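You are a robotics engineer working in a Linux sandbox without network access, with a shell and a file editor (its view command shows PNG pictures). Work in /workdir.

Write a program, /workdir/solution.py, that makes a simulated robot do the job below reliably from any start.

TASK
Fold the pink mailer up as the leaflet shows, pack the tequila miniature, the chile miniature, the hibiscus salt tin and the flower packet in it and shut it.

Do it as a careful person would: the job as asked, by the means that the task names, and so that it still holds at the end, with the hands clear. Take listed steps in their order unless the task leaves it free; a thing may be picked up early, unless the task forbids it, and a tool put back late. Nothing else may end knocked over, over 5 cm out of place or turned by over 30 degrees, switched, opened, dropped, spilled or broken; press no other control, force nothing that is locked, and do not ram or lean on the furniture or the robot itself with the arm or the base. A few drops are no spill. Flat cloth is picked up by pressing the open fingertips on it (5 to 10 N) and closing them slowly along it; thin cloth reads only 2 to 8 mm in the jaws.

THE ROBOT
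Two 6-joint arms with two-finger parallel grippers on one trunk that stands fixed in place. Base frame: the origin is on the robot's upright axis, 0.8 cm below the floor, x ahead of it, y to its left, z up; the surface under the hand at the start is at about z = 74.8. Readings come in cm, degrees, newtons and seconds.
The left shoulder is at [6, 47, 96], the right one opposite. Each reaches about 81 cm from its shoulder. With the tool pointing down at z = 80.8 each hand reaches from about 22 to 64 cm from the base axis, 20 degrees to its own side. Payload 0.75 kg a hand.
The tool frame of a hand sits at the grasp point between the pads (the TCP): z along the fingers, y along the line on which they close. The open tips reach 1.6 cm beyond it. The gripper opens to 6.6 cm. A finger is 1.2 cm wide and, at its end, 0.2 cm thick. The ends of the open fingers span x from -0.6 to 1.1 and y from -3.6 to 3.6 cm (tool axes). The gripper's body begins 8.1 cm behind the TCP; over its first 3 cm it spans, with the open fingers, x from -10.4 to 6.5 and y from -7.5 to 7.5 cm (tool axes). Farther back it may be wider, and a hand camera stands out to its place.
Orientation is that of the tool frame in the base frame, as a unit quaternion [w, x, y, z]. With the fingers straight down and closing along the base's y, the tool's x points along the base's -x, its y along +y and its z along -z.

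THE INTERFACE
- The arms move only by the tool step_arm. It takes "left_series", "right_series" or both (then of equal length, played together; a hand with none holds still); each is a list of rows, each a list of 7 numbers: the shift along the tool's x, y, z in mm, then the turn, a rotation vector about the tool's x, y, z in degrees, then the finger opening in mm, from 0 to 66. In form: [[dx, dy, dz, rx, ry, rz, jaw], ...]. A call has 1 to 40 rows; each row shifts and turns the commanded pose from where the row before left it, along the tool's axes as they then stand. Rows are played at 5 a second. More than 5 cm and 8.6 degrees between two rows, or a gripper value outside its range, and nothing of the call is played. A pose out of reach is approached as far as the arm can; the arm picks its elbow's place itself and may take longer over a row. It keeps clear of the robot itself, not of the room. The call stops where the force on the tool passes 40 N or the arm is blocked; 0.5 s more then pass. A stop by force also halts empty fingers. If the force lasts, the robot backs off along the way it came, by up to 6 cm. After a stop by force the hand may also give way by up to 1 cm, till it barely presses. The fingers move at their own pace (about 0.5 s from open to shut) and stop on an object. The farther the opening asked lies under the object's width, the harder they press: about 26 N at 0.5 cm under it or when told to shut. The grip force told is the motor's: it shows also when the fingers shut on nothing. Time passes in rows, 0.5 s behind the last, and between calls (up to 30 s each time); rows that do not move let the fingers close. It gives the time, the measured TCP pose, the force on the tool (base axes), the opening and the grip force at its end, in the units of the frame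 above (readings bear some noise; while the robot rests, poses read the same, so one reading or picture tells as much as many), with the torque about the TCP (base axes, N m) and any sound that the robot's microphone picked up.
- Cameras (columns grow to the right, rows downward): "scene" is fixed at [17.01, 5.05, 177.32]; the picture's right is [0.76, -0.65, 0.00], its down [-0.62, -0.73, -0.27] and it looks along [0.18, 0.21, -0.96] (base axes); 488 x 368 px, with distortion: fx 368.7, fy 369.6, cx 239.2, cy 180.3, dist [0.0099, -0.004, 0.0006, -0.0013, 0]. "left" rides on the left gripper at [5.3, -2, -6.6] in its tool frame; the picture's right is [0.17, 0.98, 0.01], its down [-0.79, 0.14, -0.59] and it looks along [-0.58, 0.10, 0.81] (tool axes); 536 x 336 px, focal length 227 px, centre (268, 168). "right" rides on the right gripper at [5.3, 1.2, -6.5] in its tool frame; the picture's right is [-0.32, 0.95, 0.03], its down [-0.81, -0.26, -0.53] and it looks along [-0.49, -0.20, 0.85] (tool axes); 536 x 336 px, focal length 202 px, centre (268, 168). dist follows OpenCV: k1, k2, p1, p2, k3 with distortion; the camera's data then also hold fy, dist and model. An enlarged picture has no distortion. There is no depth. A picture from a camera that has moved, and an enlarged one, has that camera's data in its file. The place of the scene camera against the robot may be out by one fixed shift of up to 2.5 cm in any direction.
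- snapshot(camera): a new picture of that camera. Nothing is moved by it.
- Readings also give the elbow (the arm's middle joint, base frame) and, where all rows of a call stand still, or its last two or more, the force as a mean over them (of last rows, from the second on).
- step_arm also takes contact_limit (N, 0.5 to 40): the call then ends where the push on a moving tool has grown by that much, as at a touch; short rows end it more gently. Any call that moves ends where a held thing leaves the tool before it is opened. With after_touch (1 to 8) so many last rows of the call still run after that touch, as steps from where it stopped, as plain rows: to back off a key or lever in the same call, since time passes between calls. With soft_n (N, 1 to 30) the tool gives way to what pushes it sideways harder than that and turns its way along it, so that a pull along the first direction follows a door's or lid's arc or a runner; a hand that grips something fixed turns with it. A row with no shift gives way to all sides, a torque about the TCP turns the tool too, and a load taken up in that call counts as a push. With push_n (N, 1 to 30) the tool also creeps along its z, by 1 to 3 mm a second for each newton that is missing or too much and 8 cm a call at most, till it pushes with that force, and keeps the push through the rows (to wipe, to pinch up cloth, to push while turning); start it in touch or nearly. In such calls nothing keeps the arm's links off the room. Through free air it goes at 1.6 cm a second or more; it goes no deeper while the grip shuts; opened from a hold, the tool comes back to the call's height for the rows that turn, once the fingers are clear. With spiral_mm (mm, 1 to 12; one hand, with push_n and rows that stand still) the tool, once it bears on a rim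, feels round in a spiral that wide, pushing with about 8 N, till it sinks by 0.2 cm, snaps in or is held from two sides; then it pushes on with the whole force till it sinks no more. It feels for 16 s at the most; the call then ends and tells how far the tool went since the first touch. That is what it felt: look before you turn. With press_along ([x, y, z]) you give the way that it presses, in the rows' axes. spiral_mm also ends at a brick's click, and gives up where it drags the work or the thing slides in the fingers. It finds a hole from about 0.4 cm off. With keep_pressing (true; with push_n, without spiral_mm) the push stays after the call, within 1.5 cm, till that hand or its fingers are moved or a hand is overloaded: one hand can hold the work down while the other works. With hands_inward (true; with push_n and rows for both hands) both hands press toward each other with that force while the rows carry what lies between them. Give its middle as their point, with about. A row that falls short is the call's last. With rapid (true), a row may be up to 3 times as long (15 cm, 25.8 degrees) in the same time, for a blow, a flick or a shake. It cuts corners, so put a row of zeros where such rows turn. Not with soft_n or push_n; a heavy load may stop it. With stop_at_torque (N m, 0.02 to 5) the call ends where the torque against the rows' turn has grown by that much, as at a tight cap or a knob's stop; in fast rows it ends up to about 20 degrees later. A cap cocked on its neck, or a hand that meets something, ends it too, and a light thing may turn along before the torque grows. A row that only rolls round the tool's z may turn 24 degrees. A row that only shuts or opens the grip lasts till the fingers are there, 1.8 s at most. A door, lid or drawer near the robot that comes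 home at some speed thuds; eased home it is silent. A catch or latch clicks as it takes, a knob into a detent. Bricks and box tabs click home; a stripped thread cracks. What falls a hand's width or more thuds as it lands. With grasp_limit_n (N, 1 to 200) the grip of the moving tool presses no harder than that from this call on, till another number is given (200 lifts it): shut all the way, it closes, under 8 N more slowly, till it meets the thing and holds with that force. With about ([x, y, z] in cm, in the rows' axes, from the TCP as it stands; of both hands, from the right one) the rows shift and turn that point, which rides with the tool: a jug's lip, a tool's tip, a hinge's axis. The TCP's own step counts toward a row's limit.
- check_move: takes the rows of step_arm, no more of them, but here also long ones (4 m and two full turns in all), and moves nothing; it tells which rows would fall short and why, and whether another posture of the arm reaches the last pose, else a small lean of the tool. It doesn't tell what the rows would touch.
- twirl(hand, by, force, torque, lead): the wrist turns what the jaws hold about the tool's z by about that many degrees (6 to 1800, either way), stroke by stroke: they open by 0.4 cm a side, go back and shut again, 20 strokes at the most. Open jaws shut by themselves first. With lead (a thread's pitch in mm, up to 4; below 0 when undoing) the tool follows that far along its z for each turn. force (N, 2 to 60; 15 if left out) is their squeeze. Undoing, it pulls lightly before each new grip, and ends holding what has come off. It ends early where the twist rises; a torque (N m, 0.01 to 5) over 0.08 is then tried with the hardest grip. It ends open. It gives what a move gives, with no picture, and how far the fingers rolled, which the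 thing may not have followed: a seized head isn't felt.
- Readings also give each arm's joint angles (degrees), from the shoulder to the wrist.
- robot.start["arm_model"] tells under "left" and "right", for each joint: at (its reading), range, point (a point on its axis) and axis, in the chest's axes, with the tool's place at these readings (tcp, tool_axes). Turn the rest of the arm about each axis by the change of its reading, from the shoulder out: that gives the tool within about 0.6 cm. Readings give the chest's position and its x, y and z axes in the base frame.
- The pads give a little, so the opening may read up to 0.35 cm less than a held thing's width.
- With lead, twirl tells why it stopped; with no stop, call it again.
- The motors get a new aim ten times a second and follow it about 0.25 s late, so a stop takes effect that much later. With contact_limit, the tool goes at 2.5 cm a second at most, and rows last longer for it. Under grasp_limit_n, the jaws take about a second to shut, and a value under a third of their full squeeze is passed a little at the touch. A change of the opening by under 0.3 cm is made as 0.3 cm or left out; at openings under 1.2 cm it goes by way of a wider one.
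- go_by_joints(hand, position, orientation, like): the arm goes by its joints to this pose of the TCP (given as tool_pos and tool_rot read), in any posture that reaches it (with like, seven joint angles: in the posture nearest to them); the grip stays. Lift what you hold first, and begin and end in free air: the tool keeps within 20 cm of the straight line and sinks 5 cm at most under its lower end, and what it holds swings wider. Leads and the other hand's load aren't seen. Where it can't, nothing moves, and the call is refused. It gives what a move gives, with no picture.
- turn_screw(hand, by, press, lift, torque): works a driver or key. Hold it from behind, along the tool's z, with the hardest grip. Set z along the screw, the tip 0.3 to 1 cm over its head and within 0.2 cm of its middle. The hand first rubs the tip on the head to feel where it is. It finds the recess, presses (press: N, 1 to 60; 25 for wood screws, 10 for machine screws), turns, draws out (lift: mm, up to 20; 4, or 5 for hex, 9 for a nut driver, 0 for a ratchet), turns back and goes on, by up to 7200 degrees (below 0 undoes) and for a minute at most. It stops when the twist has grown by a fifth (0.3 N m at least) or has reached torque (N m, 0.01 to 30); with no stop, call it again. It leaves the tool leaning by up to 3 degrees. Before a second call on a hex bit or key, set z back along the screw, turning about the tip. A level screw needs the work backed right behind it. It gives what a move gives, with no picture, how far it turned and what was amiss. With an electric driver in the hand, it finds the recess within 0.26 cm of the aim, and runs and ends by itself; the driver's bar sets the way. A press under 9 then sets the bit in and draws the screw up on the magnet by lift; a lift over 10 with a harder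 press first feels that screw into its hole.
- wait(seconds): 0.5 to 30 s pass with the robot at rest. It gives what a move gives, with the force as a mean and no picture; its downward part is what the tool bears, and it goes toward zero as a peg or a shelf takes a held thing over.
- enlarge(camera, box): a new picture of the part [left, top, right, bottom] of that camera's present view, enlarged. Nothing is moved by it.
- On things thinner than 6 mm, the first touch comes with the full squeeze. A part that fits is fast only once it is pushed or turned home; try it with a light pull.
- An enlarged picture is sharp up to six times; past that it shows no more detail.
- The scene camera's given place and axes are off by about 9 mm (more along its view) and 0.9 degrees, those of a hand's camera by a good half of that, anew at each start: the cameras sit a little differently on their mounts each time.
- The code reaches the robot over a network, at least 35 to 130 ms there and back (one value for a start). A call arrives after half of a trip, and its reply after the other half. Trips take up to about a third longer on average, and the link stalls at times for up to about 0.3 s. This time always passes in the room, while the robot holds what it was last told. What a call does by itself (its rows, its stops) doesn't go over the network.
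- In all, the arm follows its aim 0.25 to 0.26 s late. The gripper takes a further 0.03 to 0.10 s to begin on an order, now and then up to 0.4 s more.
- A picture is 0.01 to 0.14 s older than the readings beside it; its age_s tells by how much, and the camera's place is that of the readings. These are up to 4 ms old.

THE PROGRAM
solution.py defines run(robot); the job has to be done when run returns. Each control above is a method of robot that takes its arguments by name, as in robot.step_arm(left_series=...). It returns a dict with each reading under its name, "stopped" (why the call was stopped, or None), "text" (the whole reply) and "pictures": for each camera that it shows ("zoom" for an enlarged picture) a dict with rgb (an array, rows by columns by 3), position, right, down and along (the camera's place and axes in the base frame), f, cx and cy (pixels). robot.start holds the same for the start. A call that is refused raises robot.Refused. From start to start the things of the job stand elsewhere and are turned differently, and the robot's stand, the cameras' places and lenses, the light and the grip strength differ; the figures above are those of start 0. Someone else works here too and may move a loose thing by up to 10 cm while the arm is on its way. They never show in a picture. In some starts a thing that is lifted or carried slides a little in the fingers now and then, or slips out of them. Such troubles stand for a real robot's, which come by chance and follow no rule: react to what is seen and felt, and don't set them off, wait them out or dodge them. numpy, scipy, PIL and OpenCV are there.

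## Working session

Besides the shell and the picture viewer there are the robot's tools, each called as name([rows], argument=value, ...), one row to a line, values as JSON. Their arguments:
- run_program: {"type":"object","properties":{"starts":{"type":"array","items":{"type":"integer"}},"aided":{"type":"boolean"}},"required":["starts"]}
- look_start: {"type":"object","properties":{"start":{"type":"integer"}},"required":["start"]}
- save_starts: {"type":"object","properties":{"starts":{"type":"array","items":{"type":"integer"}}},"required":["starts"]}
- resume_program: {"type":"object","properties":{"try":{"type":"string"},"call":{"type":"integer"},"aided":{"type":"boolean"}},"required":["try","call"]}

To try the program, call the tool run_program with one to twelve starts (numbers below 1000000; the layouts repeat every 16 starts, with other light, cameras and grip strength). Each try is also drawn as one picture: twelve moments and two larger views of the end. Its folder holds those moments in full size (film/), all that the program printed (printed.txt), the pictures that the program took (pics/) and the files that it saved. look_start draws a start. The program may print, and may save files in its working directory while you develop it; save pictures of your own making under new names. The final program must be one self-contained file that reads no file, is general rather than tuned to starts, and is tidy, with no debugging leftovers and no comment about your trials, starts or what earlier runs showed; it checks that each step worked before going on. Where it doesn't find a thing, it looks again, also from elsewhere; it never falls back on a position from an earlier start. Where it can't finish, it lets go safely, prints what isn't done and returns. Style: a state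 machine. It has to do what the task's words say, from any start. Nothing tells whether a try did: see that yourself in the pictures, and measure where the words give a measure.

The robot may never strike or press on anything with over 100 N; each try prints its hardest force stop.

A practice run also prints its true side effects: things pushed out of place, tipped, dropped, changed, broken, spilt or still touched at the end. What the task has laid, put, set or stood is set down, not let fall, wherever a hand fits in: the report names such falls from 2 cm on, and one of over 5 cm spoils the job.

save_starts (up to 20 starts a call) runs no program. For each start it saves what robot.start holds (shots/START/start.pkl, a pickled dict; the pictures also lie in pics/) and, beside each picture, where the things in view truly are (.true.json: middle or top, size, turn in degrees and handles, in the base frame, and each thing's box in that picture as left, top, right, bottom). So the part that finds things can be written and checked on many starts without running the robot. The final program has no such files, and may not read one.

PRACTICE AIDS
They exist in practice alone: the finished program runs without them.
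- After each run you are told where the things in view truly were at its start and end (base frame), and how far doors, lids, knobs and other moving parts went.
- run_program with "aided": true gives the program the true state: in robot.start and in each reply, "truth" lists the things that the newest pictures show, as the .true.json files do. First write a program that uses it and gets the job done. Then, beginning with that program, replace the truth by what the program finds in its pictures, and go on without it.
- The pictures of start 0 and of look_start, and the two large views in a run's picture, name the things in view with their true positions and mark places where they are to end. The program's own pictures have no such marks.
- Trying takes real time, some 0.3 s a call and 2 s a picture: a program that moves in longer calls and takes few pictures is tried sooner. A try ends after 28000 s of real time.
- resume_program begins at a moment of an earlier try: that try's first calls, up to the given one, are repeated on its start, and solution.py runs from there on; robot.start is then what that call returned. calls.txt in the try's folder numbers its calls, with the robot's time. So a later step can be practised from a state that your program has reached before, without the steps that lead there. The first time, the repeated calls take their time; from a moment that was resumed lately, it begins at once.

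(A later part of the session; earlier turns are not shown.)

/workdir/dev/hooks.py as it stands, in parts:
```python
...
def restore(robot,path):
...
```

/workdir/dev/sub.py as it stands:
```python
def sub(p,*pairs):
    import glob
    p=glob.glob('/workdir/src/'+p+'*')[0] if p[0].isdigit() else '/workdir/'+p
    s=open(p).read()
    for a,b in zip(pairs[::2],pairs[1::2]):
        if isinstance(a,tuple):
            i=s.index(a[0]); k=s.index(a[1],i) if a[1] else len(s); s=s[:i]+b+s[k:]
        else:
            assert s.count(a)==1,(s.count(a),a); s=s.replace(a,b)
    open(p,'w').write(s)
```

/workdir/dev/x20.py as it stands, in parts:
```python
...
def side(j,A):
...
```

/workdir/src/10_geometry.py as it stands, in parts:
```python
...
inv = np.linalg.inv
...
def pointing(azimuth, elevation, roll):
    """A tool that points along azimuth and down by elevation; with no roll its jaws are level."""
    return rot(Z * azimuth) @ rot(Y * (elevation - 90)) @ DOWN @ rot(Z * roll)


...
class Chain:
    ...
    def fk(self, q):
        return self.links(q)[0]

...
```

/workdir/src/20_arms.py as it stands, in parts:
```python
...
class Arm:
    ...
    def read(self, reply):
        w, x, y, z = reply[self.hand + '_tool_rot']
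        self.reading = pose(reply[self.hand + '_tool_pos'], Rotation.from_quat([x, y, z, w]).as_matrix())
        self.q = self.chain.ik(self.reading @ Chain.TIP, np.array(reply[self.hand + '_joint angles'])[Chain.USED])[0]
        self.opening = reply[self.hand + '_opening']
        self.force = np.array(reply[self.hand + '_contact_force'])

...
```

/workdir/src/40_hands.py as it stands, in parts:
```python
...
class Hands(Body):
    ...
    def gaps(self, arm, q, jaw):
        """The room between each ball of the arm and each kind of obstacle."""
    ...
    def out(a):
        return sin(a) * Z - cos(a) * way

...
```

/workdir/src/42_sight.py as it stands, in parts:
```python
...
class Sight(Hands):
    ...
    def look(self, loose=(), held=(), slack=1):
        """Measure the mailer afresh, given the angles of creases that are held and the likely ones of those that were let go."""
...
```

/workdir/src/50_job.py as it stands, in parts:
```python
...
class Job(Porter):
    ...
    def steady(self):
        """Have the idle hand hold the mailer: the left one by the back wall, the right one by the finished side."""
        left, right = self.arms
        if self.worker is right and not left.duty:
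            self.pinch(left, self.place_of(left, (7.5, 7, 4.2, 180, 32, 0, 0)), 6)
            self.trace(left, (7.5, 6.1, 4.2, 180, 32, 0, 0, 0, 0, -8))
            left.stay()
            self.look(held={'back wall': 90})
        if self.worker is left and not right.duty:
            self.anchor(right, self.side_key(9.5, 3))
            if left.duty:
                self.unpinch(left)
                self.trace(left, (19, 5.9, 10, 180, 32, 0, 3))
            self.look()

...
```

```bash
cd /workdir && python3 - <<'E'
exec(open('src/10_geometry.py').read())
for az,roll in ((180,0),(181.3,2.4),(181.3,-2.4),(178.7,2.4),(178.7,-2.4)):
    R=pointing(90-(az-90),32,-roll); n=R[:,1]*np.sign(R[1,1]); print(az,roll,n.round(4),'wall angle',round(90+np.degrees(n[2]),2))
import pickle
for m in pickle.load(open('runs/084_start204/mot.pkl','rb')):
    if 170<=m[0]['n']<=180: print(m[0]['n'],m[0]['force'],m[1]['force'],m[0]['q'].round(1))
E
grep -n "^175 " -A3 runs/084_start204/calls.txt | cut -c1-300
```

```text
180 0 [0. 1. 0.] wall angle 90.0
181.3 2.4 [ 5.000e-04  9.994e-01 -3.550e-02] wall angle 87.97
181.3 -2.4 [0.0449 0.9984 0.0355] wall angle 92.03
178.7 2.4 [-0.0449  0.9984 -0.0355] wall angle 87.97
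178.7 -2.4 [-5.000e-04  9.994e-01  3.550e-02] wall angle 92.03
170 [ 1.  -2.   0.7] [-4.  -7.3  4.8] [ 46.4  53.   64.8  -2.7  61.3 123.6]
171 [ 1.9 -2.3  1.4] [-4.3 -7.1  4.1] [ 46.4  53.   64.8  -2.7  61.3 123.6]
172 [ 1.1 -0.7  0.8] [-4.  -6.2  5.5] [ 46.4  53.   64.8  -2.7  61.3 123.6]
173 [ 1.3 -0.9 -1.9] [-2.5 -4.5 23.9] [ 46.3  53.   64.7  -2.7  61.4 123.5]
174 [-0.5 -1.1 -0.7] [-3.5 -6.1 22.7] [ 46.3  53.   64.7  -2.7  61.4 123.5]
175 [-1.3  1.4  2.8] [-0.1  1.8  0.9] [ 39.   47.7  77.9  22.2  47.7 100.2]
176 [-1.5  1.1  2.9] [ 3.7  4.  16.1] [ 39.   47.7  77.9  22.   47.7 100.2]
177 [ 4.6 -2.4 -1.5] [ 3.2  3.2 15.5] [ 39.   47.7  77.9  22.   47.7 100.3]
178 [ 5.2 -4.6 -1.7] [ 2.4  3.6 15.7] [ 39.   47.7  77.9  22.   47.7 100.3]
179 [ 7.9 -6.8 -3.3] [ 1.7  3.3 15.5] [ 37.3  41.4  80.1  20.6  51.7 100.6]
175:175 270.5 s step_arm
176-176 271.5 s step_arm
177-177 272.5 s step_arm
178-178 273.5 s step_arm
```

```bash
cd /workdir && python3 - <<'E'
exec(open('/workdir/dev/sub.py').read())
sub('50', """the left one by the back wall, the right one by the finished side.\"\"\"""", """the right one by the finished side, the left one by the back wall.

        That is held leaning out a little, or the side wall's top would land on it.\"\"\"""",
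"(7.5, 7, 4.2, 180, 32, 0, 0))", "(7.5, 7, 4.2, 181.3, 32, 2.4, 0))", "(7.5, 6.1, 4.2, 180, 32, 0, 0, 0, 0, -8)", "(7.5, 6.2, 4.2, 181.3, 32, 2.4, 0, 0, 0, -8)", "self.look(held={'back wall': 90})", "self.look(held={'back wall': 88.5})")
E
cat dev/lib.py; python3 - <<'E'
exec(open('/workdir/dev/lib.py').read())
import pickle
for run,n in (('084_start204',175),('078_start46',None)):
    d='/workdir/runs/'+run
    if n is None: n=int(re.search(r'>> (\d+) stopped[^\n]*passed its limit',open(d+'/out.txt').read())[1]); print(re.search(r'>> (\d+) stopped[^\n]*passed its limit',open(d+'/out.txt').read())[0])
    ck=min((p for p in glob.glob(d+'/ck_*') if int(p.split('_')[-1][:-4])>n),key=lambda p:int(p.split('_')[-1][:-4]))
    class R: pass
    r=R(); r.start=None; j,_=restore(r,ck)
    for m in pickle.load(open(d+'/mot.pkl','rb')):
        if n-2<=m[0]['n']<=n+4:
            j.right.goal=m[1]['q']+j.right.offset; q=m[0]['q']+j.left.offset; T=inv(j.box.place)@j.left.chain.fk(q)
            print(m[0]['n'],T[:3,3],T[:3,2],T[:3,0],{k[:6]:round(float(v.min()),1) for k,v in j.gaps(j.left,q,0).items() if k in('hand','room','own arm')},m[0]['force'])
E
```

```text
import glob,pickle,json,sys,time
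exec(''.join(open(f).read() for f in sorted(glob.glob('/workdir/src/*.py'))))
np.set_printoptions(precision=2,suppress=True,linewidth=200)
def start(n): return pickle.load(open(f'/workdir/shots/{n}/start.pkl','rb'))
def truth(n):
    out={}
    for f in glob.glob(f'/workdir/shots/{n}/pics/*.true.json'):
        d=json.load(open(f)); d=d if isinstance(d,list) else d.get('things',d)
        out.update({t['name']:t for t in d})
    return out
def rundir(a):
    a=str(a)
    if a.startswith('last'): return sorted(glob.glob('/workdir/runs/*'))[-1+int(a[4:] or 0)]
    return sorted(glob.glob(f'/workdir/runs/{int(a):03d}_*' if a.isdigit() else f'/workdir/runs/{a}'))[0]
def log(a): return pickle.load(open(rundir(a)+'/log.pkl','rb'))
def bgr(p,g=.75): return np.ascontiguousarray((255*(p['rgb'][...,::-1]/255.)**g).astype(np.uint8))
def sheet(ims,cols,out='/workdir/v/a.png'):
    h=max(i.shape[0] for i in ims); w=max(i.shape[1] for i in ims)
    ims=[cv2.copyMakeBorder(i,0,h-i.shape[0],0,w-i.shape[1],0) for i in ims]
    while len(ims)%cols: ims.append(ims[0]*0)
    cv2.imwrite(out,np.vstack([np.hstack(ims[r:r+cols]) for r in range(0,len(ims),cols)]))
def ck(a,n=None):
    f=sorted(glob.glob(rundir(a)+'/ck_*.pkl'),key=lambda p:int(p.split('_')[-1][:-4])); return pickle.load(open(f[-1] if n is None else rundir(a)+f'/ck_{n}.pkl','rb'))
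def cam_of(e): return e['fix']@camera_pose(e['pic']) if e['cam']=='scene' else e['arms'][e['cam']]['camera']
class Rb: pass
def rig(run):
    d,arms,st,_=ck(run); r=Rb(); r.start=st; j=Job(r)
    for a,s in zip(j.arms,arms): s.pop('chain'); a.__dict__.update(s)
    j.table=d['table']; j.d=d; return j
def view_of(j,e):
    B=[a.balls(e['arms'][a.hand]['q'],e['arms'][a.hand]['opening']) for a in j.arms]
    return View(e['pic'],cam_of(e),np.vstack([b[0] for b in B]),np.concatenate([b[1] for b in B]),j.tone[e['cam']])
def runs_of(*bs): return [os.path.basename(d) for b in bs for d in sorted(glob.glob(f'/workdir/runs/{int(b):03d}_*'))]
import os
def old_room(d):
    i=3 if len(d['low'])==4 else 2
    return Room(d['turn'],d['near'],d['right'],d['left'],(heading(d['axes'][i][:,0]),d['low'][i,0],d['high'][i,0]))
def job(run,n=None):
    d,arms,st,name=ck(run,n); r=Rb(); r.start=st; j=Job(r); j.__dict__.update(d); j.box=Mailer(*j.box)
    j.room=old_room(d['room']); j.items=things()
    for i,s in zip(j.items,d['items']): i.__dict__.update(s)
    for a,s in zip(j.arms,arms): s.pop('chain'); a.__dict__.update(s)
    j.worker=getattr(j,d.get('worker','right'))
    if name!='explore': j.choose_spots()
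    return j
def note(*a): passTraceback (most recent call last):
  File "<stdin>", line 8, in <module>
NameError: name 'restore' is not defined
```

```bash
cd /workdir && ls && cat final.sh mk.sh outs.sh so.sh && wc -l src/* && ls runs | tail -30
```

```text
__pycache__
dev
dry.py
dryall.sh
final.sh
mk.sh
old
out.sh
outs.sh
pics
runs
sheet.py
shots
so.sh
solution.py
src
start0
v
#!/bin/bash
# builds the tidy file
cd /workdir; cat src/*.py | grep -vE '^\s*(note|keep)\(' > solution.py; python3 -m py_compile solution.py && python3 dev/lint.py solution.py; grep -nE 'note\(|keep\(' solution.py; wc -l solution.py
#!/bin/bash
# mk.sh experiment.py [run call]
cd /workdir; { cat src/*.py dev/hooks.py dev/common.py dev/$1; if [ -n "$2" ]; then echo "RESUME='$(ls -d /workdir/runs/$2 /workdir/runs/$2* 2>/dev/null | head -1)/ck_$3.pkl'"; else echo "RESUME=None"; fi; } > solution.py; python3 -m py_compile solution.py
#!/bin/bash
# outs.sh [n lines] [grep pattern] : the last batch
cd /workdir; b=${B:-$(ls runs | tail -1 | cut -c1-3)}; for d in $(ls -dv runs/${b}_*); do echo "#### $d"; grep -E -- "${2:-.}" $d/out.txt | grep -v '^  File\|^Traceback\|^    \|^<run' | tail -n ${1:-200} | cut -c1-200; done; date +%H:%M
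#!/bin/bash
cd /workdir; sed -E 's/[lr] \[[^]]*\] e\[[^]]*\]//g; s/\b(BW|FW|LID|TF|[LR]LW|[LR][BF]E)=-?[0-9]+ //g' runs/$(ls runs | tail -1)/out.txt | cut -c1-170 | grep -v '^  File\|^Trace\|^    '
   163 src/10_geometry.py
   216 src/20_arms.py
   108 src/25_mailer.py
   167 src/30_blank.py
    85 src/31_view.py
    61 src/32_room.py
   101 src/34_items.py
   182 src/36_track.py
   209 src/40_hands.py
   130 src/42_sight.py
   183 src/44_porter.py
   642 src/50_job.py
  2247 total
078_start34
078_start36
078_start38
078_start39
078_start41
078_start43
078_start44
078_start45
078_start46
078_start47
081_start34
082_start38
083_start38
084_start200
084_start201
084_start202
084_start203
084_start204
084_start205
084_start206
084_start207
084_start208
084_start209
084_start210
084_start211
085_start210
086_start210
087_start210
088_start210
089_start210
```

```bash
cd /workdir && cat src/50_job.py
```

```text
# ---------------------------------------------------------------- the job

class Job(Porter):
    """The state machine: each state does one step, checks it and names the next."""

    def __init__(self, robot):
        super().__init__(robot)
        self.items, self.room, self.rng = things(), Room(), np.random.default_rng(0)
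        self.tone = {}            # of the table, by camera
        self.locked = []          # creases that the tabs hold square
        self.worker = self.right  # the hand whose side is being folded
        self.on_its_way = None    # the item being packed, and how the box looked without it

    def choose_spots(self):
        """Where the mailer lies while its front and back walls are raised, while its sides are folded, and while it is packed."""
        end = self.room.right + 34 * sin(self.room.turn)
        self.wall_spot, self.side_spot, self.pack_spot = (
            flat_pose(x, y, self.table + CARD, yaw) for x, y, yaw in ((35, 8, -12), (35, np.clip(end + 35.5, 8.5, 12.5), -90), (36.5, 6, -90)))

    def blank_way(self):
        """Poses of the flat blank on its way to its spot, between the trunk and the leaflet."""
        middle, end, way = pose(5.5 * Y), self.wall_spot, []
        for T in glide(self.box.place @ middle, end @ middle, yaw_between(self.box.place, end), 25)[1:]:
            T = T @ inv(middle)
            T = shifted(T, max(0, 10 - apply(T, RIM)[:, 0].min()) * X)
            way.append(max((shifted(T, -back * X) for back in np.arange(0, 6, 0.25)), key=lambda S: min(1, self.room.distances(apply(S, RIM)).min())))
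        return way

    def busy_points(self):
        """Points of the table that the mailer or the hands will pass over."""
        A, B = self.wall_spot, self.side_spot
        flaps = RIM[abs(RIM[:, 1]) < 7]
        points = [apply(T, RIM[::2]) for T in self.blank_way()] + [apply(T, flaps) for T in glide(A, B, yaw_between(A, B))]
        points.append(apply(A, lattice((-3, 0, 3), (-15, -13, 31, 33), 0).reshape(-1, 3)))
        points.append(apply(B, lattice(np.r_[-33:-22:2, 23:34:2], (-5, -2.5, 0, 2), 0).reshape(-1, 3)))
        return np.vstack(points) - CARD * Z

    def haul(self, arm, way, lift=0, press=0):
        G = inv(self.box.place) @ arm.aim
        self.move(arm, *[shifted(T, lift * Z) @ G for T in way], step=1.2, turn=4, push=-press * Z)
        self.box = self.box.moved(way[-1])
        self.look(slack=2)

    def raise_edge(self, arm, panel, edge, height, bend, *scoop):
        """Scoop a panel until its edge stays so high that a fingertip fits under it."""
        crease, length, azimuth, roll, angle, force, lift = scoop
        for elevation, jaw, more in ((82, 3, 0), (85, 3, 1), (80, 0, 1), (88, 3, 2), (82, 3, 3), (None, 0, 0)):
            if self.box.point(panel, *edge)[2] > height:
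                return
            if elevation:
                self.scoop(arm, crease, length, (azimuth, elevation, roll), jaw, angle, force + more, lift)
                self.look(bend)
        raise Trouble('the %s does not come up' % panel)

    def expect(self, low, high, *names):
        for name in names:
            if not low <= self.box.angles[name] <= high:
                raise Trouble('the %s stands at %.0f degrees' % (name, self.box.angles[name]))

    # -------- getting ready

    def calibrate(self):
        """Find the blank and use it to calibrate both arms and all three cameras."""
        self.play({arm: arm.swing(REST[arm.hand]) for arm in self.arms})
        scene = self.picture('scene')
        blank, fits = search_blank(scene, camera_pose(scene), 74.6), []
        for arm in self.arms:
            self.box, self.table = Mailer(blank), blank[2, 3] - CARD
            fits += self.study_blank(arm)
            blank, misses = calibrate_arms(self.arms, fits)
        note('cal', untwist(blank), misses.round(1))
        if np.median(misses) > 5:
            raise Trouble('the cameras disagree about the mailer')
        self.box, self.table, self.scene_fix = Mailer(blank), blank[2, 3] - CARD, pose()
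        scene = self.scene_picture(apply(blank, 1.1 * RIM))
        self.tone['scene'] = table_tone([(scene, inv(camera_pose(scene)) @ search_blank(scene, camera_pose(scene), blank[2, 3], blank))])
        self.scene_fix = calibrate_camera(scene, self.figure(), self.tone['scene'], self.box)
        return 'explore'

    def explore(self):
        views = self.look_round()
        self.room = map_room(views, self.box)
        note('room', self.room.turn, self.room.near, self.room.right, self.room.left, self.room.low[2, 0], self.room.high[2, 0])
        self.choose_spots()
        self.locate(views)
        self.look()
        return 'clear'

    def clear(self):
        """Set aside the items that lie where the mailer will be folded, or that would be hard to take later."""
        self.locate()
        busy = self.busy_points()
        for item in sorted(self.items, key=lambda item: -item.place[0, 3]):
            if item.distances(busy).min() < 1.1 or self.room_to_pack(item, item.place) < 0.5:
                self.set_aside(item, busy)
                return 'clear'
        return 'place'

    def leave_slot(self):
        """Rock the left fingertips out of the slot while the right hand holds the blank down beside it."""
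        left, right = self.arms
        self.relax(left)
        T = left.aim
        if left.opening < 0.7 and not right.duty:
            holds = [(x, y, 0, azimuth - heading(self.box.place[:3, 0]), elevation, 0, 3)
                     for x in range(-5, 8) for y in (-4.5, -3, -1) for azimuth in (35, 55, 75) for elevation in (55, 42)]
            x, y, _, *attitude, jaw = max(holds, key=lambda key: 9 * min(4.6, self.ease(right, self.place_of(right, key)))
                                          - norm((self.place_of(right, key) - T)[:2, 3]))
            note('  hold', x, y, attitude, self.ease(right, self.place_of(right, (x, y, 0, *attitude, jaw))))
            self.hold(right, x, y, attitude, 22, jaw)
        away = np.sign((right.aim @ pose(-11 * Z) - T)[:3, 3] @ T[:3, 0])
        for _ in range(3):
            self.grip(left, 0)
            self.move(left, *[shifted(T, up * Z) @ pose(R=rot(Y * away * lean)) for up, lean in ((0.3, 22), (0.6, 0), (1, 22), (1.6, 10))], turn=4)
            self.grip(left, 1.3)
            note('  out', left.opening, self.tip_of(left))
            if left.opening > 0.9:
                break
        else:
            raise Trouble('the fingertips stick in the slot')
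        self.park(left)
        if right.duty:
            self.let_go(right)

    def place(self):
        """Slide the blank to its spot by the fingertips, spread in one of its slots."""
        left, right = self.arms
        end, way = self.wall_spot, self.blank_way()
        if right.duty:
            self.let_go(right)
        if close(self.box.place, end, 1.2, 4):
            return 'lift_lid'

        def reach(key):
            G = inv(self.box.place) @ self.place_of(left, key)
            q, count, ease = left.solve(shifted(self.box.place @ G, 2 * Z)), 0, 1
            for T in [] if q is None else way:
                q, miss = left.chain.ik(T @ G, q)
                gaps = self.gaps(left, q, 0)
                room = min(gaps['room'].min() / 5, gaps['own arm'].min() / 5, (q[2] - 25) / 40, (160 - abs(q[5])) / 30)
                if miss > 0.05 or room < 0.1:
                    break
                count, ease = count + 1, min(ease, room)
            return count, ease

        self.park(right)
        x, y, _, *attitude, _ = key = max(((x, y, 0, 0, 90, roll, 0) for x in (9.2, -9.2) for y in (3.1, -3.1) for roll in (90, -90)), key=reach)
        note('slot', key, reach(key))
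        way = way[:max(1, reach(key)[0])]
        self.go(left, (x, y, 2, *attitude, 0))
        start, drift = self.box.place, 0
        for aside in (0, 0, -0.1, 0.1, -0.2, 0.2, 0, -0.3, 0.3):
            self.look()
            if not close(self.box.place, start, 2.5, 8):
                self.park(left)
                return 'clear'
            at = (x + aside - drift, y)
            self.trace(left, (*at, 0.9, *attitude, 0), (*at, 0.4, *attitude, 0), step=0.4)
            self.settle(left)
            self.trace(left, *[(*at, z, *attitude, 0, 0, 0, -force) for z, force in ((0.2, 0), (-0.15, 2), (-0.15, 5))], step=0.3)
            self.grip(left, 1.3)
            note('  tap', left.opening, self.tip_of(left))
            if left.opening < 0.7:
                break
            drift += 0.6 * (self.tip_of(left)[0] - x - aside)
            self.let_go(left, 1)
        else:
            raise Trouble('the fingertips miss the slot')
        for leg in np.array_split(way, math.ceil(len(way) / 8)) + [way[-1:]]:
            if left.opening < 0.7 and not close(self.box.place, way[-1], 0.5, 1.5):
                self.haul(left, leg, press=2)
                note('  hauled', left.opening, self.tip_of(left))
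        self.leave_slot()
        self.look()
        return 'place'

    # -------- front and back walls

    def raise_tuck_flap(self):
        self.raise_edge(self.left, 'tuck flap', (0, 29.2), 1.2, {'lid': 7}, (-1, 11.98), 17.22, 270, 90, 35, 11, 0)

    def lift_lid(self):
        if not self.right.duty:
            self.hold(self.right, 2, -1, (85, 55, 0))
        self.look()
        self.raise_tuck_flap()
        self.let_go(self.right)
        return 'front_wall'

    @staticmethod
    def front_key(angle, force=0, press=0):
        return (*behind((0, -5.9), 90, 6.18, 4.8, angle, 69, 0.6), 90, np.interp(angle, (70, 135), (50, 32)), 0, 6,
                0, force * sin(angle), force * cos(angle) - press)

    def front_wall(self):
        """Bend the front wall well past upright and keep it there, which also holds the blank."""
        left, right = self.arms
        self.go(right, (3, -14, 4, 90, 80, 90, 3))
        if not left.duty:
            self.hold(left, -2, -0.5, (285, 48, 0), 22, brace=5)
        self.look()
        self.raise_edge(right, 'front wall', (3, -12.08), 1.5, {'front wall': 20}, (3, -5.9), 6.18, 90, 90, 55, 16, 4)
        rest = self.box.angles['front wall']
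        keys = np.array([self.front_key(a, min(4, (a - rest) / 6)) for a in span(max(rest, 19), 135, 10)])
        self.go(right, offset(keys[0], 0, -1.2, 1))
        self.trace(right, offset(keys[0], 0, -1.2, 0), *keys, self.front_key(136, 5, 9))
        self.look({'front wall': 135})
        self.expect(115, 180, 'front wall')
        self.let_go(left)
        self.trace(left, (-1, 4, 6, 285, 48, 0, 6))
        self.trace(right, self.front_key(136, 5, 9), self.front_key(148, 6, 9), step=0.3)
        right.stay()
        self.look({'front wall': 143, 'left front ear': -5, 'right front ear': -5})
        return 'back_wall'

    def back_wall(self):
        """Swing the lid over by its end, then bend the back wall well past upright."""
        left, right = self.arms

        def far(angle, radius=None):
            radius = radius or np.interp(angle, (0, 8, 20), (22.2, 21.8, 21))
            return 0, 5.9 + radius * cos(angle), 0.1 + radius * sin(angle), 265, np.interp(angle, (0, 12, 90, 180), (50, 25, 25, 55)), 90, 0

        def near(angle, force=0):
            return (0, 5.9 + 8.6 * cos(angle), 8.6 * sin(angle), 265, np.interp(angle, (50, 90, 160), (20, 25, 55)), 90, 0,
                    0, -force * sin(angle), force * cos(angle))

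        if self.box.angles['back wall'] < 28:
            self.raise_tuck_flap()
            self.go(left, (0, 30.8, 3, 265, 55, 90, 0))
            self.look()
            self.trace(left, far(0, 24.2), far(0))
            self.trace(left, *[far(a) for a in span(0, 115, 4)], *[far(a) for a in span(115, 40, 8)], step=2)
            self.look({'back wall': 39, 'lid': 13})
            self.expect(28, 180, 'back wall')
        rest = self.box.angles['back wall'] - 7
        self.go(left, near(rest))
        self.trace(left, *[near(a, min(2.5, (a - rest) / 20)) for a in span(rest, 120)])
        self.trace(left, *[near(a, 3) for a in span(120, 138)], near(139, 5), step=0.6)
        self.wait(20)
        self.trace(left, *[near(a) for a in span(139, 70)])
        self.look({'back wall': 82, 'lid': -3})
        self.expect(68, 110, 'back wall')
        self.trace(right, *[self.front_key(a) for a in span(148, 65, 12)])
        right.duty = None
        self.look({'front wall': 86, 'left front ear': 0, 'right front ear': 0})
        self.park()
        return 'turn'

    def turn(self):
        """Take the mailer by its front wall to where both hands reach its sides."""
        left = self.left
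        end = self.side_spot
        self.look()
        if close(self.box.place, end, 1.5, 5):
            return 'front_ear'
        _, y, z = self.box.point('front wall', 0, -9, -CARD / 2)
        self.pinch(left, self.place_of(left, (3, y, z, 90, self.box.angles['front wall'], -90, 0)), 3)
        self.look()
        for leg in np.array_split(glide(self.box.place, end, yaw_between(self.box.place, end)), 2):
            self.haul(left, leg, lift=0.1)
        self.unpinch(left)
        return 'turn'

    # -------- ears and side walls: first the right ones, then the left ones, while the other hand holds the mailer

    def names(self, *parts):
        return [self.worker.hand + ' ' + part for part in parts]

    def fold_ear(self, part, way, azimuths, elevation):
        """Bend an ear well past square, so that it stays inside."""
        name, = self.names(part)
        wall = self.box.point(PANELS[name].parent, 0, 9 * way, -CARD / 2)[1]

        def key(angle, force=0):
            off = np.interp(angle, (0, 60), (0.7, 0.3))
            return (9.5 + 4 * cos(angle) + off * sin(angle), wall - way * (4 * sin(angle) - off * cos(angle)), 3,
                    np.interp(angle, (0, 70, 135), azimuths), elevation, 0, 0, -force * sin(angle), -way * force * cos(angle), 0)

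        self.go(self.worker, offset(key(-18), 3, 0, 1))
        self.trace(self.worker, *[key(a, np.clip(a / 60, 0, 2)) for a in span(-18, 138, 12)])
        self.wait(15)
        self.trace(self.worker, key(138), key(110), offset(key(80), 3.5, 0, 0))
        self.look({name: 88})
        self.expect(60, 120, name)

    def steady(self):
        """Have the idle hand hold the mailer: the right one by the finished side, the left one by the back wall.

        That is held leaning out a little, or the side wall's top would land on it."""
        left, right = self.arms
        if self.worker is right and not left.duty:
            self.pinch(left, self.place_of(left, (7.5, 7, 4.2, 181.3, 32, 2.4, 0)), 6)
            self.trace(left, (7.5, 6.2, 4.2, 181.3, 32, 2.4, 0, 0, 0, -8))
            left.stay()
            self.look(held={'back wall': 88.5})
        if self.worker is left and not right.duty:
            self.anchor(right, self.side_key(9.5, 3))
            if left.duty:
                self.unpinch(left)
                self.trace(left, (19, 5.9, 10, 180, 32, 0, 3))
            self.look()
< truncated lines 305-332 >
... (0, 30), (10.8, 10)) - x)

    def raise_side(self):
        """Raise the outer wall against the ears and lay the inner wall over them."""
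        arm, key = self.worker, self.side_key
        outer, top, inner = self.names('outer wall', 'wall top', 'inner wall')

        def under(angle):
            radius = np.interp(angle, (0, 24), (11.2, 10.3))
            return key(9.87 + radius * cos(angle), arm.ground + 0.05 + radius * sin(angle), np.interp(angle, (0, 20), (55, 45)), 0)

        self.steady()
        if self.box.angles[outer] < 20:
            self.raise_edge(arm, inner, (arm.side * 22.7, 0), 1.45, {top: 8, inner: 8}, (16.1, 0), 6.6, 180, -90 * arm.side, 58, 11, 0)
            self.go(arm, key(24.4, 2, 78, 0), -1)
            self.trace(arm, key(24.2, arm.ground + 0.15, 78, 0), finger=-1, step=0.5)
            self.settle(arm)
            self.trace(arm, key(24.2, arm.ground + 0.15, 78, 0), key(22.7, arm.ground + 0.1, 61, 0), *[under(a) for a in span(0, 52)], finger=-1)
            self.look({outer: 33, top: 25, inner: 25})
            self.expect(20, 90, outer)
            self.trace(arm, under(52), key(14, 7.8, 60, -35), finger=-1)
        else:
            self.go(arm, key(18, 7.8, 60, -35), -1)
        over_top = [key(x, z, 76, -85, 6.6, force) for x, z, force in ((8.6, 7.1, 0), (8.1, 6.4, 7), (8.1, 5.9, 13), (8.1, 5.9, 13))]
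        self.trace(arm, key(14, 7.8, 60, -35), key(10, 7.4, 76, -75, 6.6), *over_top, finger=-1, step=0.6)
        note('  iron', self.tip_of(arm, -1), arm.force)
        self.trace(arm, key(8, 7.1, 76, -85, 6.6), key(6, 6.9, 76, jaw=6.6), self.roll_key(0), finger=-1)
        self.look({outer: 90}, {top: 72, inner: 18, **dict.fromkeys(self.names('front ear', 'back ear'), 90)})
        self.expect(75, 100, outer)
        return 'roll_side'

    def roll_side(self):
        """Squeeze the inner wall against the outer one and draw it down until both tabs click into their slots."""
        arm, key = self.worker, self.side_key
        outer, top, inner = self.names('outer wall', 'wall top', 'inner wall')
        self.trace(arm, *[self.roll_key(a) for a in span(0, 72)], finger=-1)
        self.heard = ''
        for squeeze in (7, 5, 9, 4) * 2:
            self.trace(arm, *[self.roll_key(a) for a in span(72, 90)], finger=-1)
            self.grip(arm, 0)
            note('  wall', arm.opening, self.tip_of(arm))
            if arm.opening < 0.4 or self.tip_of(arm)[2] > 3.5:
                raise Trouble('the fingers have missed the ' + inner)
            if arm.opening > 1.3:
                self.trace(arm, key(9.6, 1.8), key(9.8, 1.8, 80), key(9.6, 1.8))
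                note('  tilt', arm.opening, self.tip_of(arm))
            shut = arm.opening < 1.3
            if shut:
                self.grip(arm, 0, grasp_limit_n=squeeze)
                self.trace(arm, key(9.6, 1.3, force=6), key(9.6, 0.8, force=7 + squeeze), step=0.1)
                note('  drag', arm.opening, self.tip_of(arm))
            self.relax(arm)
            self.grip(arm, 2.6, grasp_limit_n=200)
            if self.heard.count('click') > 1:
                break
        if not shut:
            raise Trouble('the %s does not go down' % inner)
        self.trace(arm, key(9.5, 2, jaw=3), key(9.5, 8, jaw=3))
        self.look({outer: 90}, {top: 86, inner: 93, 'front wall': 89, 'back wall': 90})
        self.expect(78, 102, outer)
        self.trace(arm, key(9.3, 8), key(9.3, 6.6))
        self.settle(arm)
        self.trace(arm, key(9.3, 6.3, force=3), key(9.3, 6.1, force=8), key(9.3, 6.1, force=8), key(9.3, 6.1, force=15))
        self.let_go(arm, 3)
        note('  clicks', self.heard.count('click'))
        if self.heard.count('click') < 2:
            self.look({outer: 90, inner: 93})
            if abs(self.box.point(inner, arm.side * 22.7, 0)[0] * arm.side - 9.5) > 1:
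                raise Trouble('the tabs of the %s are not home' % inner)
        self.locked += [name for name in OPEN_BOX if not name.startswith(self.other(arm).hand)]
        self.box = self.box.bent({name: OPEN_BOX[name] for name in self.locked})
        self.worker = self.left
        return 'front_ear' if arm is self.right else 'shift_box'

    def shift_box(self):
        self.steady()
        self.park(self.left)
        self.right.duty = None
        self.haul(self.right, [self.pack_spot], lift=0.1)
        self.unpinch(self.right)
        self.park()
        self.look()
        return 'pack'

    # -------- packing

    def claim_fallen(self):
        """An item that was lost on its way is in the box if the inside of that has changed since it was picked up."""
        if self.on_its_way:
            self.park()
            (item, before), self.on_its_way = self.on_its_way, None
            changed = INSIDE[norm(self.contents() - before, axis=1) > 0.15]
            note('changed', len(changed))
            if len(changed) > 40:
                item.place, item.loose, item.stack = self.box.place @ pose(changed.mean(0)), False, np.sign(changed[:, 0].mean())

    def pack(self):
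        """Each hand stacks the items of its side in its half of the box."""
        self.claim_fallen()
        self.locate()
        item = next((item for item in self.items if item.stack is None), None)
        if item is None:
            self.park()
            self.look()
            return 'wings'
        arm = self.arm_for(item)
        self.park(self.other(arm))
        room, G = self.best_grasp(arm, item, item.place, PACKING_LEANS)
        note('pack', item.name, untwist(item.place)[[0, 1, 5]], room)
        if room < 0.3:
            self.set_aside(item, apply(self.box.place, lattice(np.arange(-16, 17, 2), np.arange(-16, 17, 2), -CARD).reshape(-1, 3)))
            return 'pack'
        level = sum(other.HEIGHT for other in self.items if other.stack == arm.side)
        yaw = 90 - heading(G[:3, 0])
        G = self.take_up(arm, item, G)

        def at(x, y, z):
            return self.box.place @ flat_pose(arm.side * x, y, z, yaw)

        rows = self.ferry(arm, item, G, at(17.5, -3, -CARD), [at(16, -3, 5), at(13, -3, 7.2), at(4, -2, 7.2), at(3.1, -0.8, 6.6), at(3.1, 0.1, level + 0.8)])
        self.on_its_way = item, self.contents()
        self.set_down(arm, item, G, rows, at(3.1, 0.1, level), arm.opening + 0.7)
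        item.stack, self.on_its_way = arm.side, None
        self.move(arm, shifted(arm.aim, self.box.place[:3, :3] @ (0, -2, 9 - level)))
        self.look()
        return 'pack'

    # -------- the lid

    def wings(self):
        """Twist both wings square and lower the lid until they are inside the walls."""
        def grip(arm, lid, wing):
            name = arm.hand + ' lid wing'
            return self.on_panel(arm, name, {'lid': lid, name: wing}, (12.3, 19.2, -0.15), (-sin(12), -cos(12), 0), (cos(12), -sin(12), 0))

        def check_grips():
            note('  wings', [arm.opening for arm in self.arms])
            if min(arm.opening for arm in self.arms) < 0.08:
                raise Trouble('a wing is not between the fingers')

        lid, names = self.box.angles['lid'], [hand + ' lid wing' for hand in HANDS]
        rest = {arm: self.box.angles[name] for arm, name in zip(self.arms, names)}
        if lid > 35 and min(rest.values()) > 80:
            return 'tuck'
        for arm in self.arms:
            self.travel(arm, grip(arm, lid, rest[arm]) @ pose(-5 * Z), 4)
        self.play({arm: arm.line([grip(arm, lid, rest[arm])]) for arm in self.arms})
        self.play({arm: [(arm.goal, 0, FREE)] * 2 for arm in self.arms})
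        check_grips()
        self.look()
        marks = {arm: [*np.linspace((lid, rest[arm]), (10, 94), 17), *np.linspace((14, 94), (46, 94), 9), (48, 90)] for arm in self.arms}
        self.play({arm: arm.line([grip(arm, *mark) for mark in marks[arm]], 0, 3, 8, push=-1.5 * Z) for arm in self.arms})
        check_grips()
        self.look(held={'lid': 48, **dict.fromkeys(names, 90)})
        return 'tuck'

    def leave_wing(self, arm):
        if arm.jaw == 0 and arm.opening > 0.08:
            self.unpinch(arm, 1.3, 3.5)
            self.move(arm, shifted(arm.aim, self.box.place[:3, :3] @ (8 * arm.side, 0, 3)))

    def hold_hinge(self):
        """The right hand holds the box down by the lid's hinge."""
        def key(z, force=0):
            return 3.5, 5, z, 180, 50, 0, 0, -0.1 * force, -0.2 * force, -force

        if not self.right.duty:
            self.go(self.right, key(9))
            self.trace(self.right, key(7.2))
            self.settle(self.right)
            self.trace(self.right, key(6.6, 3), key(6.5, 7), key(6.5, 13))
            self.right.stay()
            self.look()

    def tuck(self):
        """Crease the tuck flap."""
        left, right = self.arms

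        def grip(lid, flap):
            return self.on_panel(left, 'tuck flap', {'lid': lid, 'tuck flap': flap}, (6.6, 26.6, -0.15), -X, Y)

        self.leave_wing(left)
        self.look()
        lid = self.box.angles['lid']
        self.pinch(left, grip(lid, self.box.angles['tuck flap']), 4)
        self.leave_wing(right)
        self.move(left, *[grip(a, 0) for a in span(lid, 66)], step=1.5)
        self.look(held={'lid': 63, 'tuck flap': 4})
        self.hold_hinge()
        self.move(left, *[grip(np.interp(a, (0, 40, 100), (66, 56, 52)), a) for a in span(0, 100)], step=1.5)
        self.wait(10)
        self.grip(left, 1)
        self.move(left, grip(52, 92), grip(52, 75), grip(52, 75) @ pose(-5 * Z))
        self.look({'lid': 54, 'tuck flap': 55})
        self.expect(35, 120, 'tuck flap')
        return 'lead_in'

    def lid_key(self, lid, force, elevation=72, jaw=5.6, out=0):
        """The rear fingertip on the lid."""
        return (*self.box.bent({'lid': lid}).point('lid', 0, 20.4, -0.5 - out), 100, elevation, -90, jaw, 0, 0, -force)

    def lead_in(self):
        """Pinch the tuck flap to the lid, lead it in behind the front wall and keep the lid from springing up."""
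        def key(lid, angle, out, force, jaw, press):
            point = self.box.bent({'lid': lid, 'tuck flap': angle}).point('tuck flap', 0, 27, -0.5 - out)
            return (*point, 100, 55, -90, jaw, 0, -force * cos(lid + angle), -force * sin(lid + angle) - press)

        self.hold_hinge()
        rest = self.box.angles['lid'], self.box.angles['tuck flap']
        marks = [(*rest, 0, 1, 6.4, 0), (55, 113, 0, 5, 6.4, 0), (55, 113, 0, 4, 3.7, 0), (62, 113, 0, 3, 3.7, 4), (69, 108, 0, 2, 3.7, 4)]
        self.go(self.left, key(*rest, 2, 0, 6.4, 0), 1)
        for a, b in zip(marks, marks[1:]):
            self.trace(self.left, *[key(*mark) for mark in np.linspace(a, b, 6)], finger=1, step=0.5)
        self.trace(self.left, self.lid_key(73, 4, 55, 3.7), self.lid_key(76, 4), finger=-1)
        self.look({'tuck flap': 101}, {'lid': 74})
        if not self.tucked_in():
            raise Trouble('the tuck flap is not behind the front wall')
        self.left.stay()
        return 'shut'

    def tucked_in(self):
        """Whether the flap reaches below the front wall's top, bent further than it stays by itself."""
        return self.box.point('tuck flap', 0, 29.2)[2] < 6 and self.box.angles['tuck flap'] > 82

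    def shut(self):
        """Press the lid home, and look at it from the side."""
        left, right = self.arms
        if not self.tucked_in():
            return 'wings'
        self.hold_hinge()
        lid = min(85, self.box.angles['lid'])
        if not left.duty:
            self.go(left, self.lid_key(lid, 0, out=2), -1)
        self.trace(left, *[self.lid_key(a, 4) for a in span(lid + 2, 90, 3)], self.lid_key(90, 8), self.lid_key(91, 15), finger=-1)
        self.wait(10)
        note('  pressed', self.tip_of(left, -1))
        self.let_go(right)
        self.let_go(left, 4)
        self.box = self.box.bent({'lid': 90, 'tuck flap': 90})
        self.park(right)
        self.go(left, (16, -3, 10, 180, 32, 15, 6.6))
        self.look({'lid': 90})
        self.park(left)
        self.expect(83, 130, 'lid')
        return 'done'

    # -------- running and recovering

    RETRY_FROM = {'roll_side': 'raise_side', 'tuck': 'wings', 'lead_in': 'shut'}
    BENDS = {'lift_lid': 'lid$', 'front_wall': 'front wall', 'back_wall': 'front wall|back wall|lid$', 'turn': 'front wall',
             'front_ear': 'front', 'back_ear': 'back', 'raise_side': 'outer|top|inner', 'roll_side': 'outer|top|inner',
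             'wings': 'lid', 'tuck': 'lid$|tuck', 'lead_in': 'lid$|tuck', 'shut': 'lid$|tuck'}

    def withdraw(self, arm):
        """Let go of whatever the hand has and take it out of the way."""
        self.relax(arm)
        if arm is self.load:
            self.unload(arm)
        if arm is self.left and arm.jaw > arm.opening + 0.4 and arm.opening < 0.7:
            return self.leave_slot()
        self.grip(arm, 0 if arm.opening < 0.08 else min(6.6, arm.opening + 1.2), grasp_limit_n=200)
        for back in (5, 2.5):
            q, miss = arm.chain.ik(arm.aim @ pose(-back * Z), arm.goal)
            if miss < 0.3:
                self.play({arm: arm.swing(q)})
                break

    def recover(self, state, for_good):
        """Get the hands clear, but for one that steadies the mailer, and look at it afresh."""
        for arm in sorted(self.arms, key=lambda arm: not arm.duty):
            if arm.duty and not for_good:
                self.play({arm: [arm.duty] * 2})
            elif not arm.parked:
                self.withdraw(arm)
        if 'scene' in self.tone:
            creases = [name for name in PANELS if re.search(self.BENDS.get(state, '^$'), name)]
            with contextlib.suppress(Trouble):
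                self.look({name: self.box.angles[name] for name in creases}, slack=2)
            self.park(*[arm for arm in self.arms if not arm.duty])
            self.look({name: self.box.angles[name] for name in creases}, slack=2)

    def work(self, state='calibrate'):
        troubles = []
        for _ in range(90):
            try:
                state = getattr(self, state)()
                keep(self, state)
            except (Trouble, self.robot.Refused) as trouble:
                print('%s: %s' % (state, trouble))
                note('TROUBLE', state, trouble)
                troubles.append(state)
                if troubles.count(state) > (9 if state in ('clear', 'pack') else 3):
                    break
                self.try_to_recover(state, False)
                state = self.RETRY_FROM.get(state, state)
            if state == 'done':
                return
        self.try_to_recover(state, True)
        print('Not done: the step "%s" and those after it.' % state)

    def try_to_recover(self, state, for_good):
        for _ in range(3):
            try:
                return self.recover(state, for_good)
            except (Trouble, self.robot.Refused) as trouble:
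                print('recovering: %s' % trouble)
                note('TROUBLE recovering', trouble)


def run(robot):
    Job(robot).work()
```

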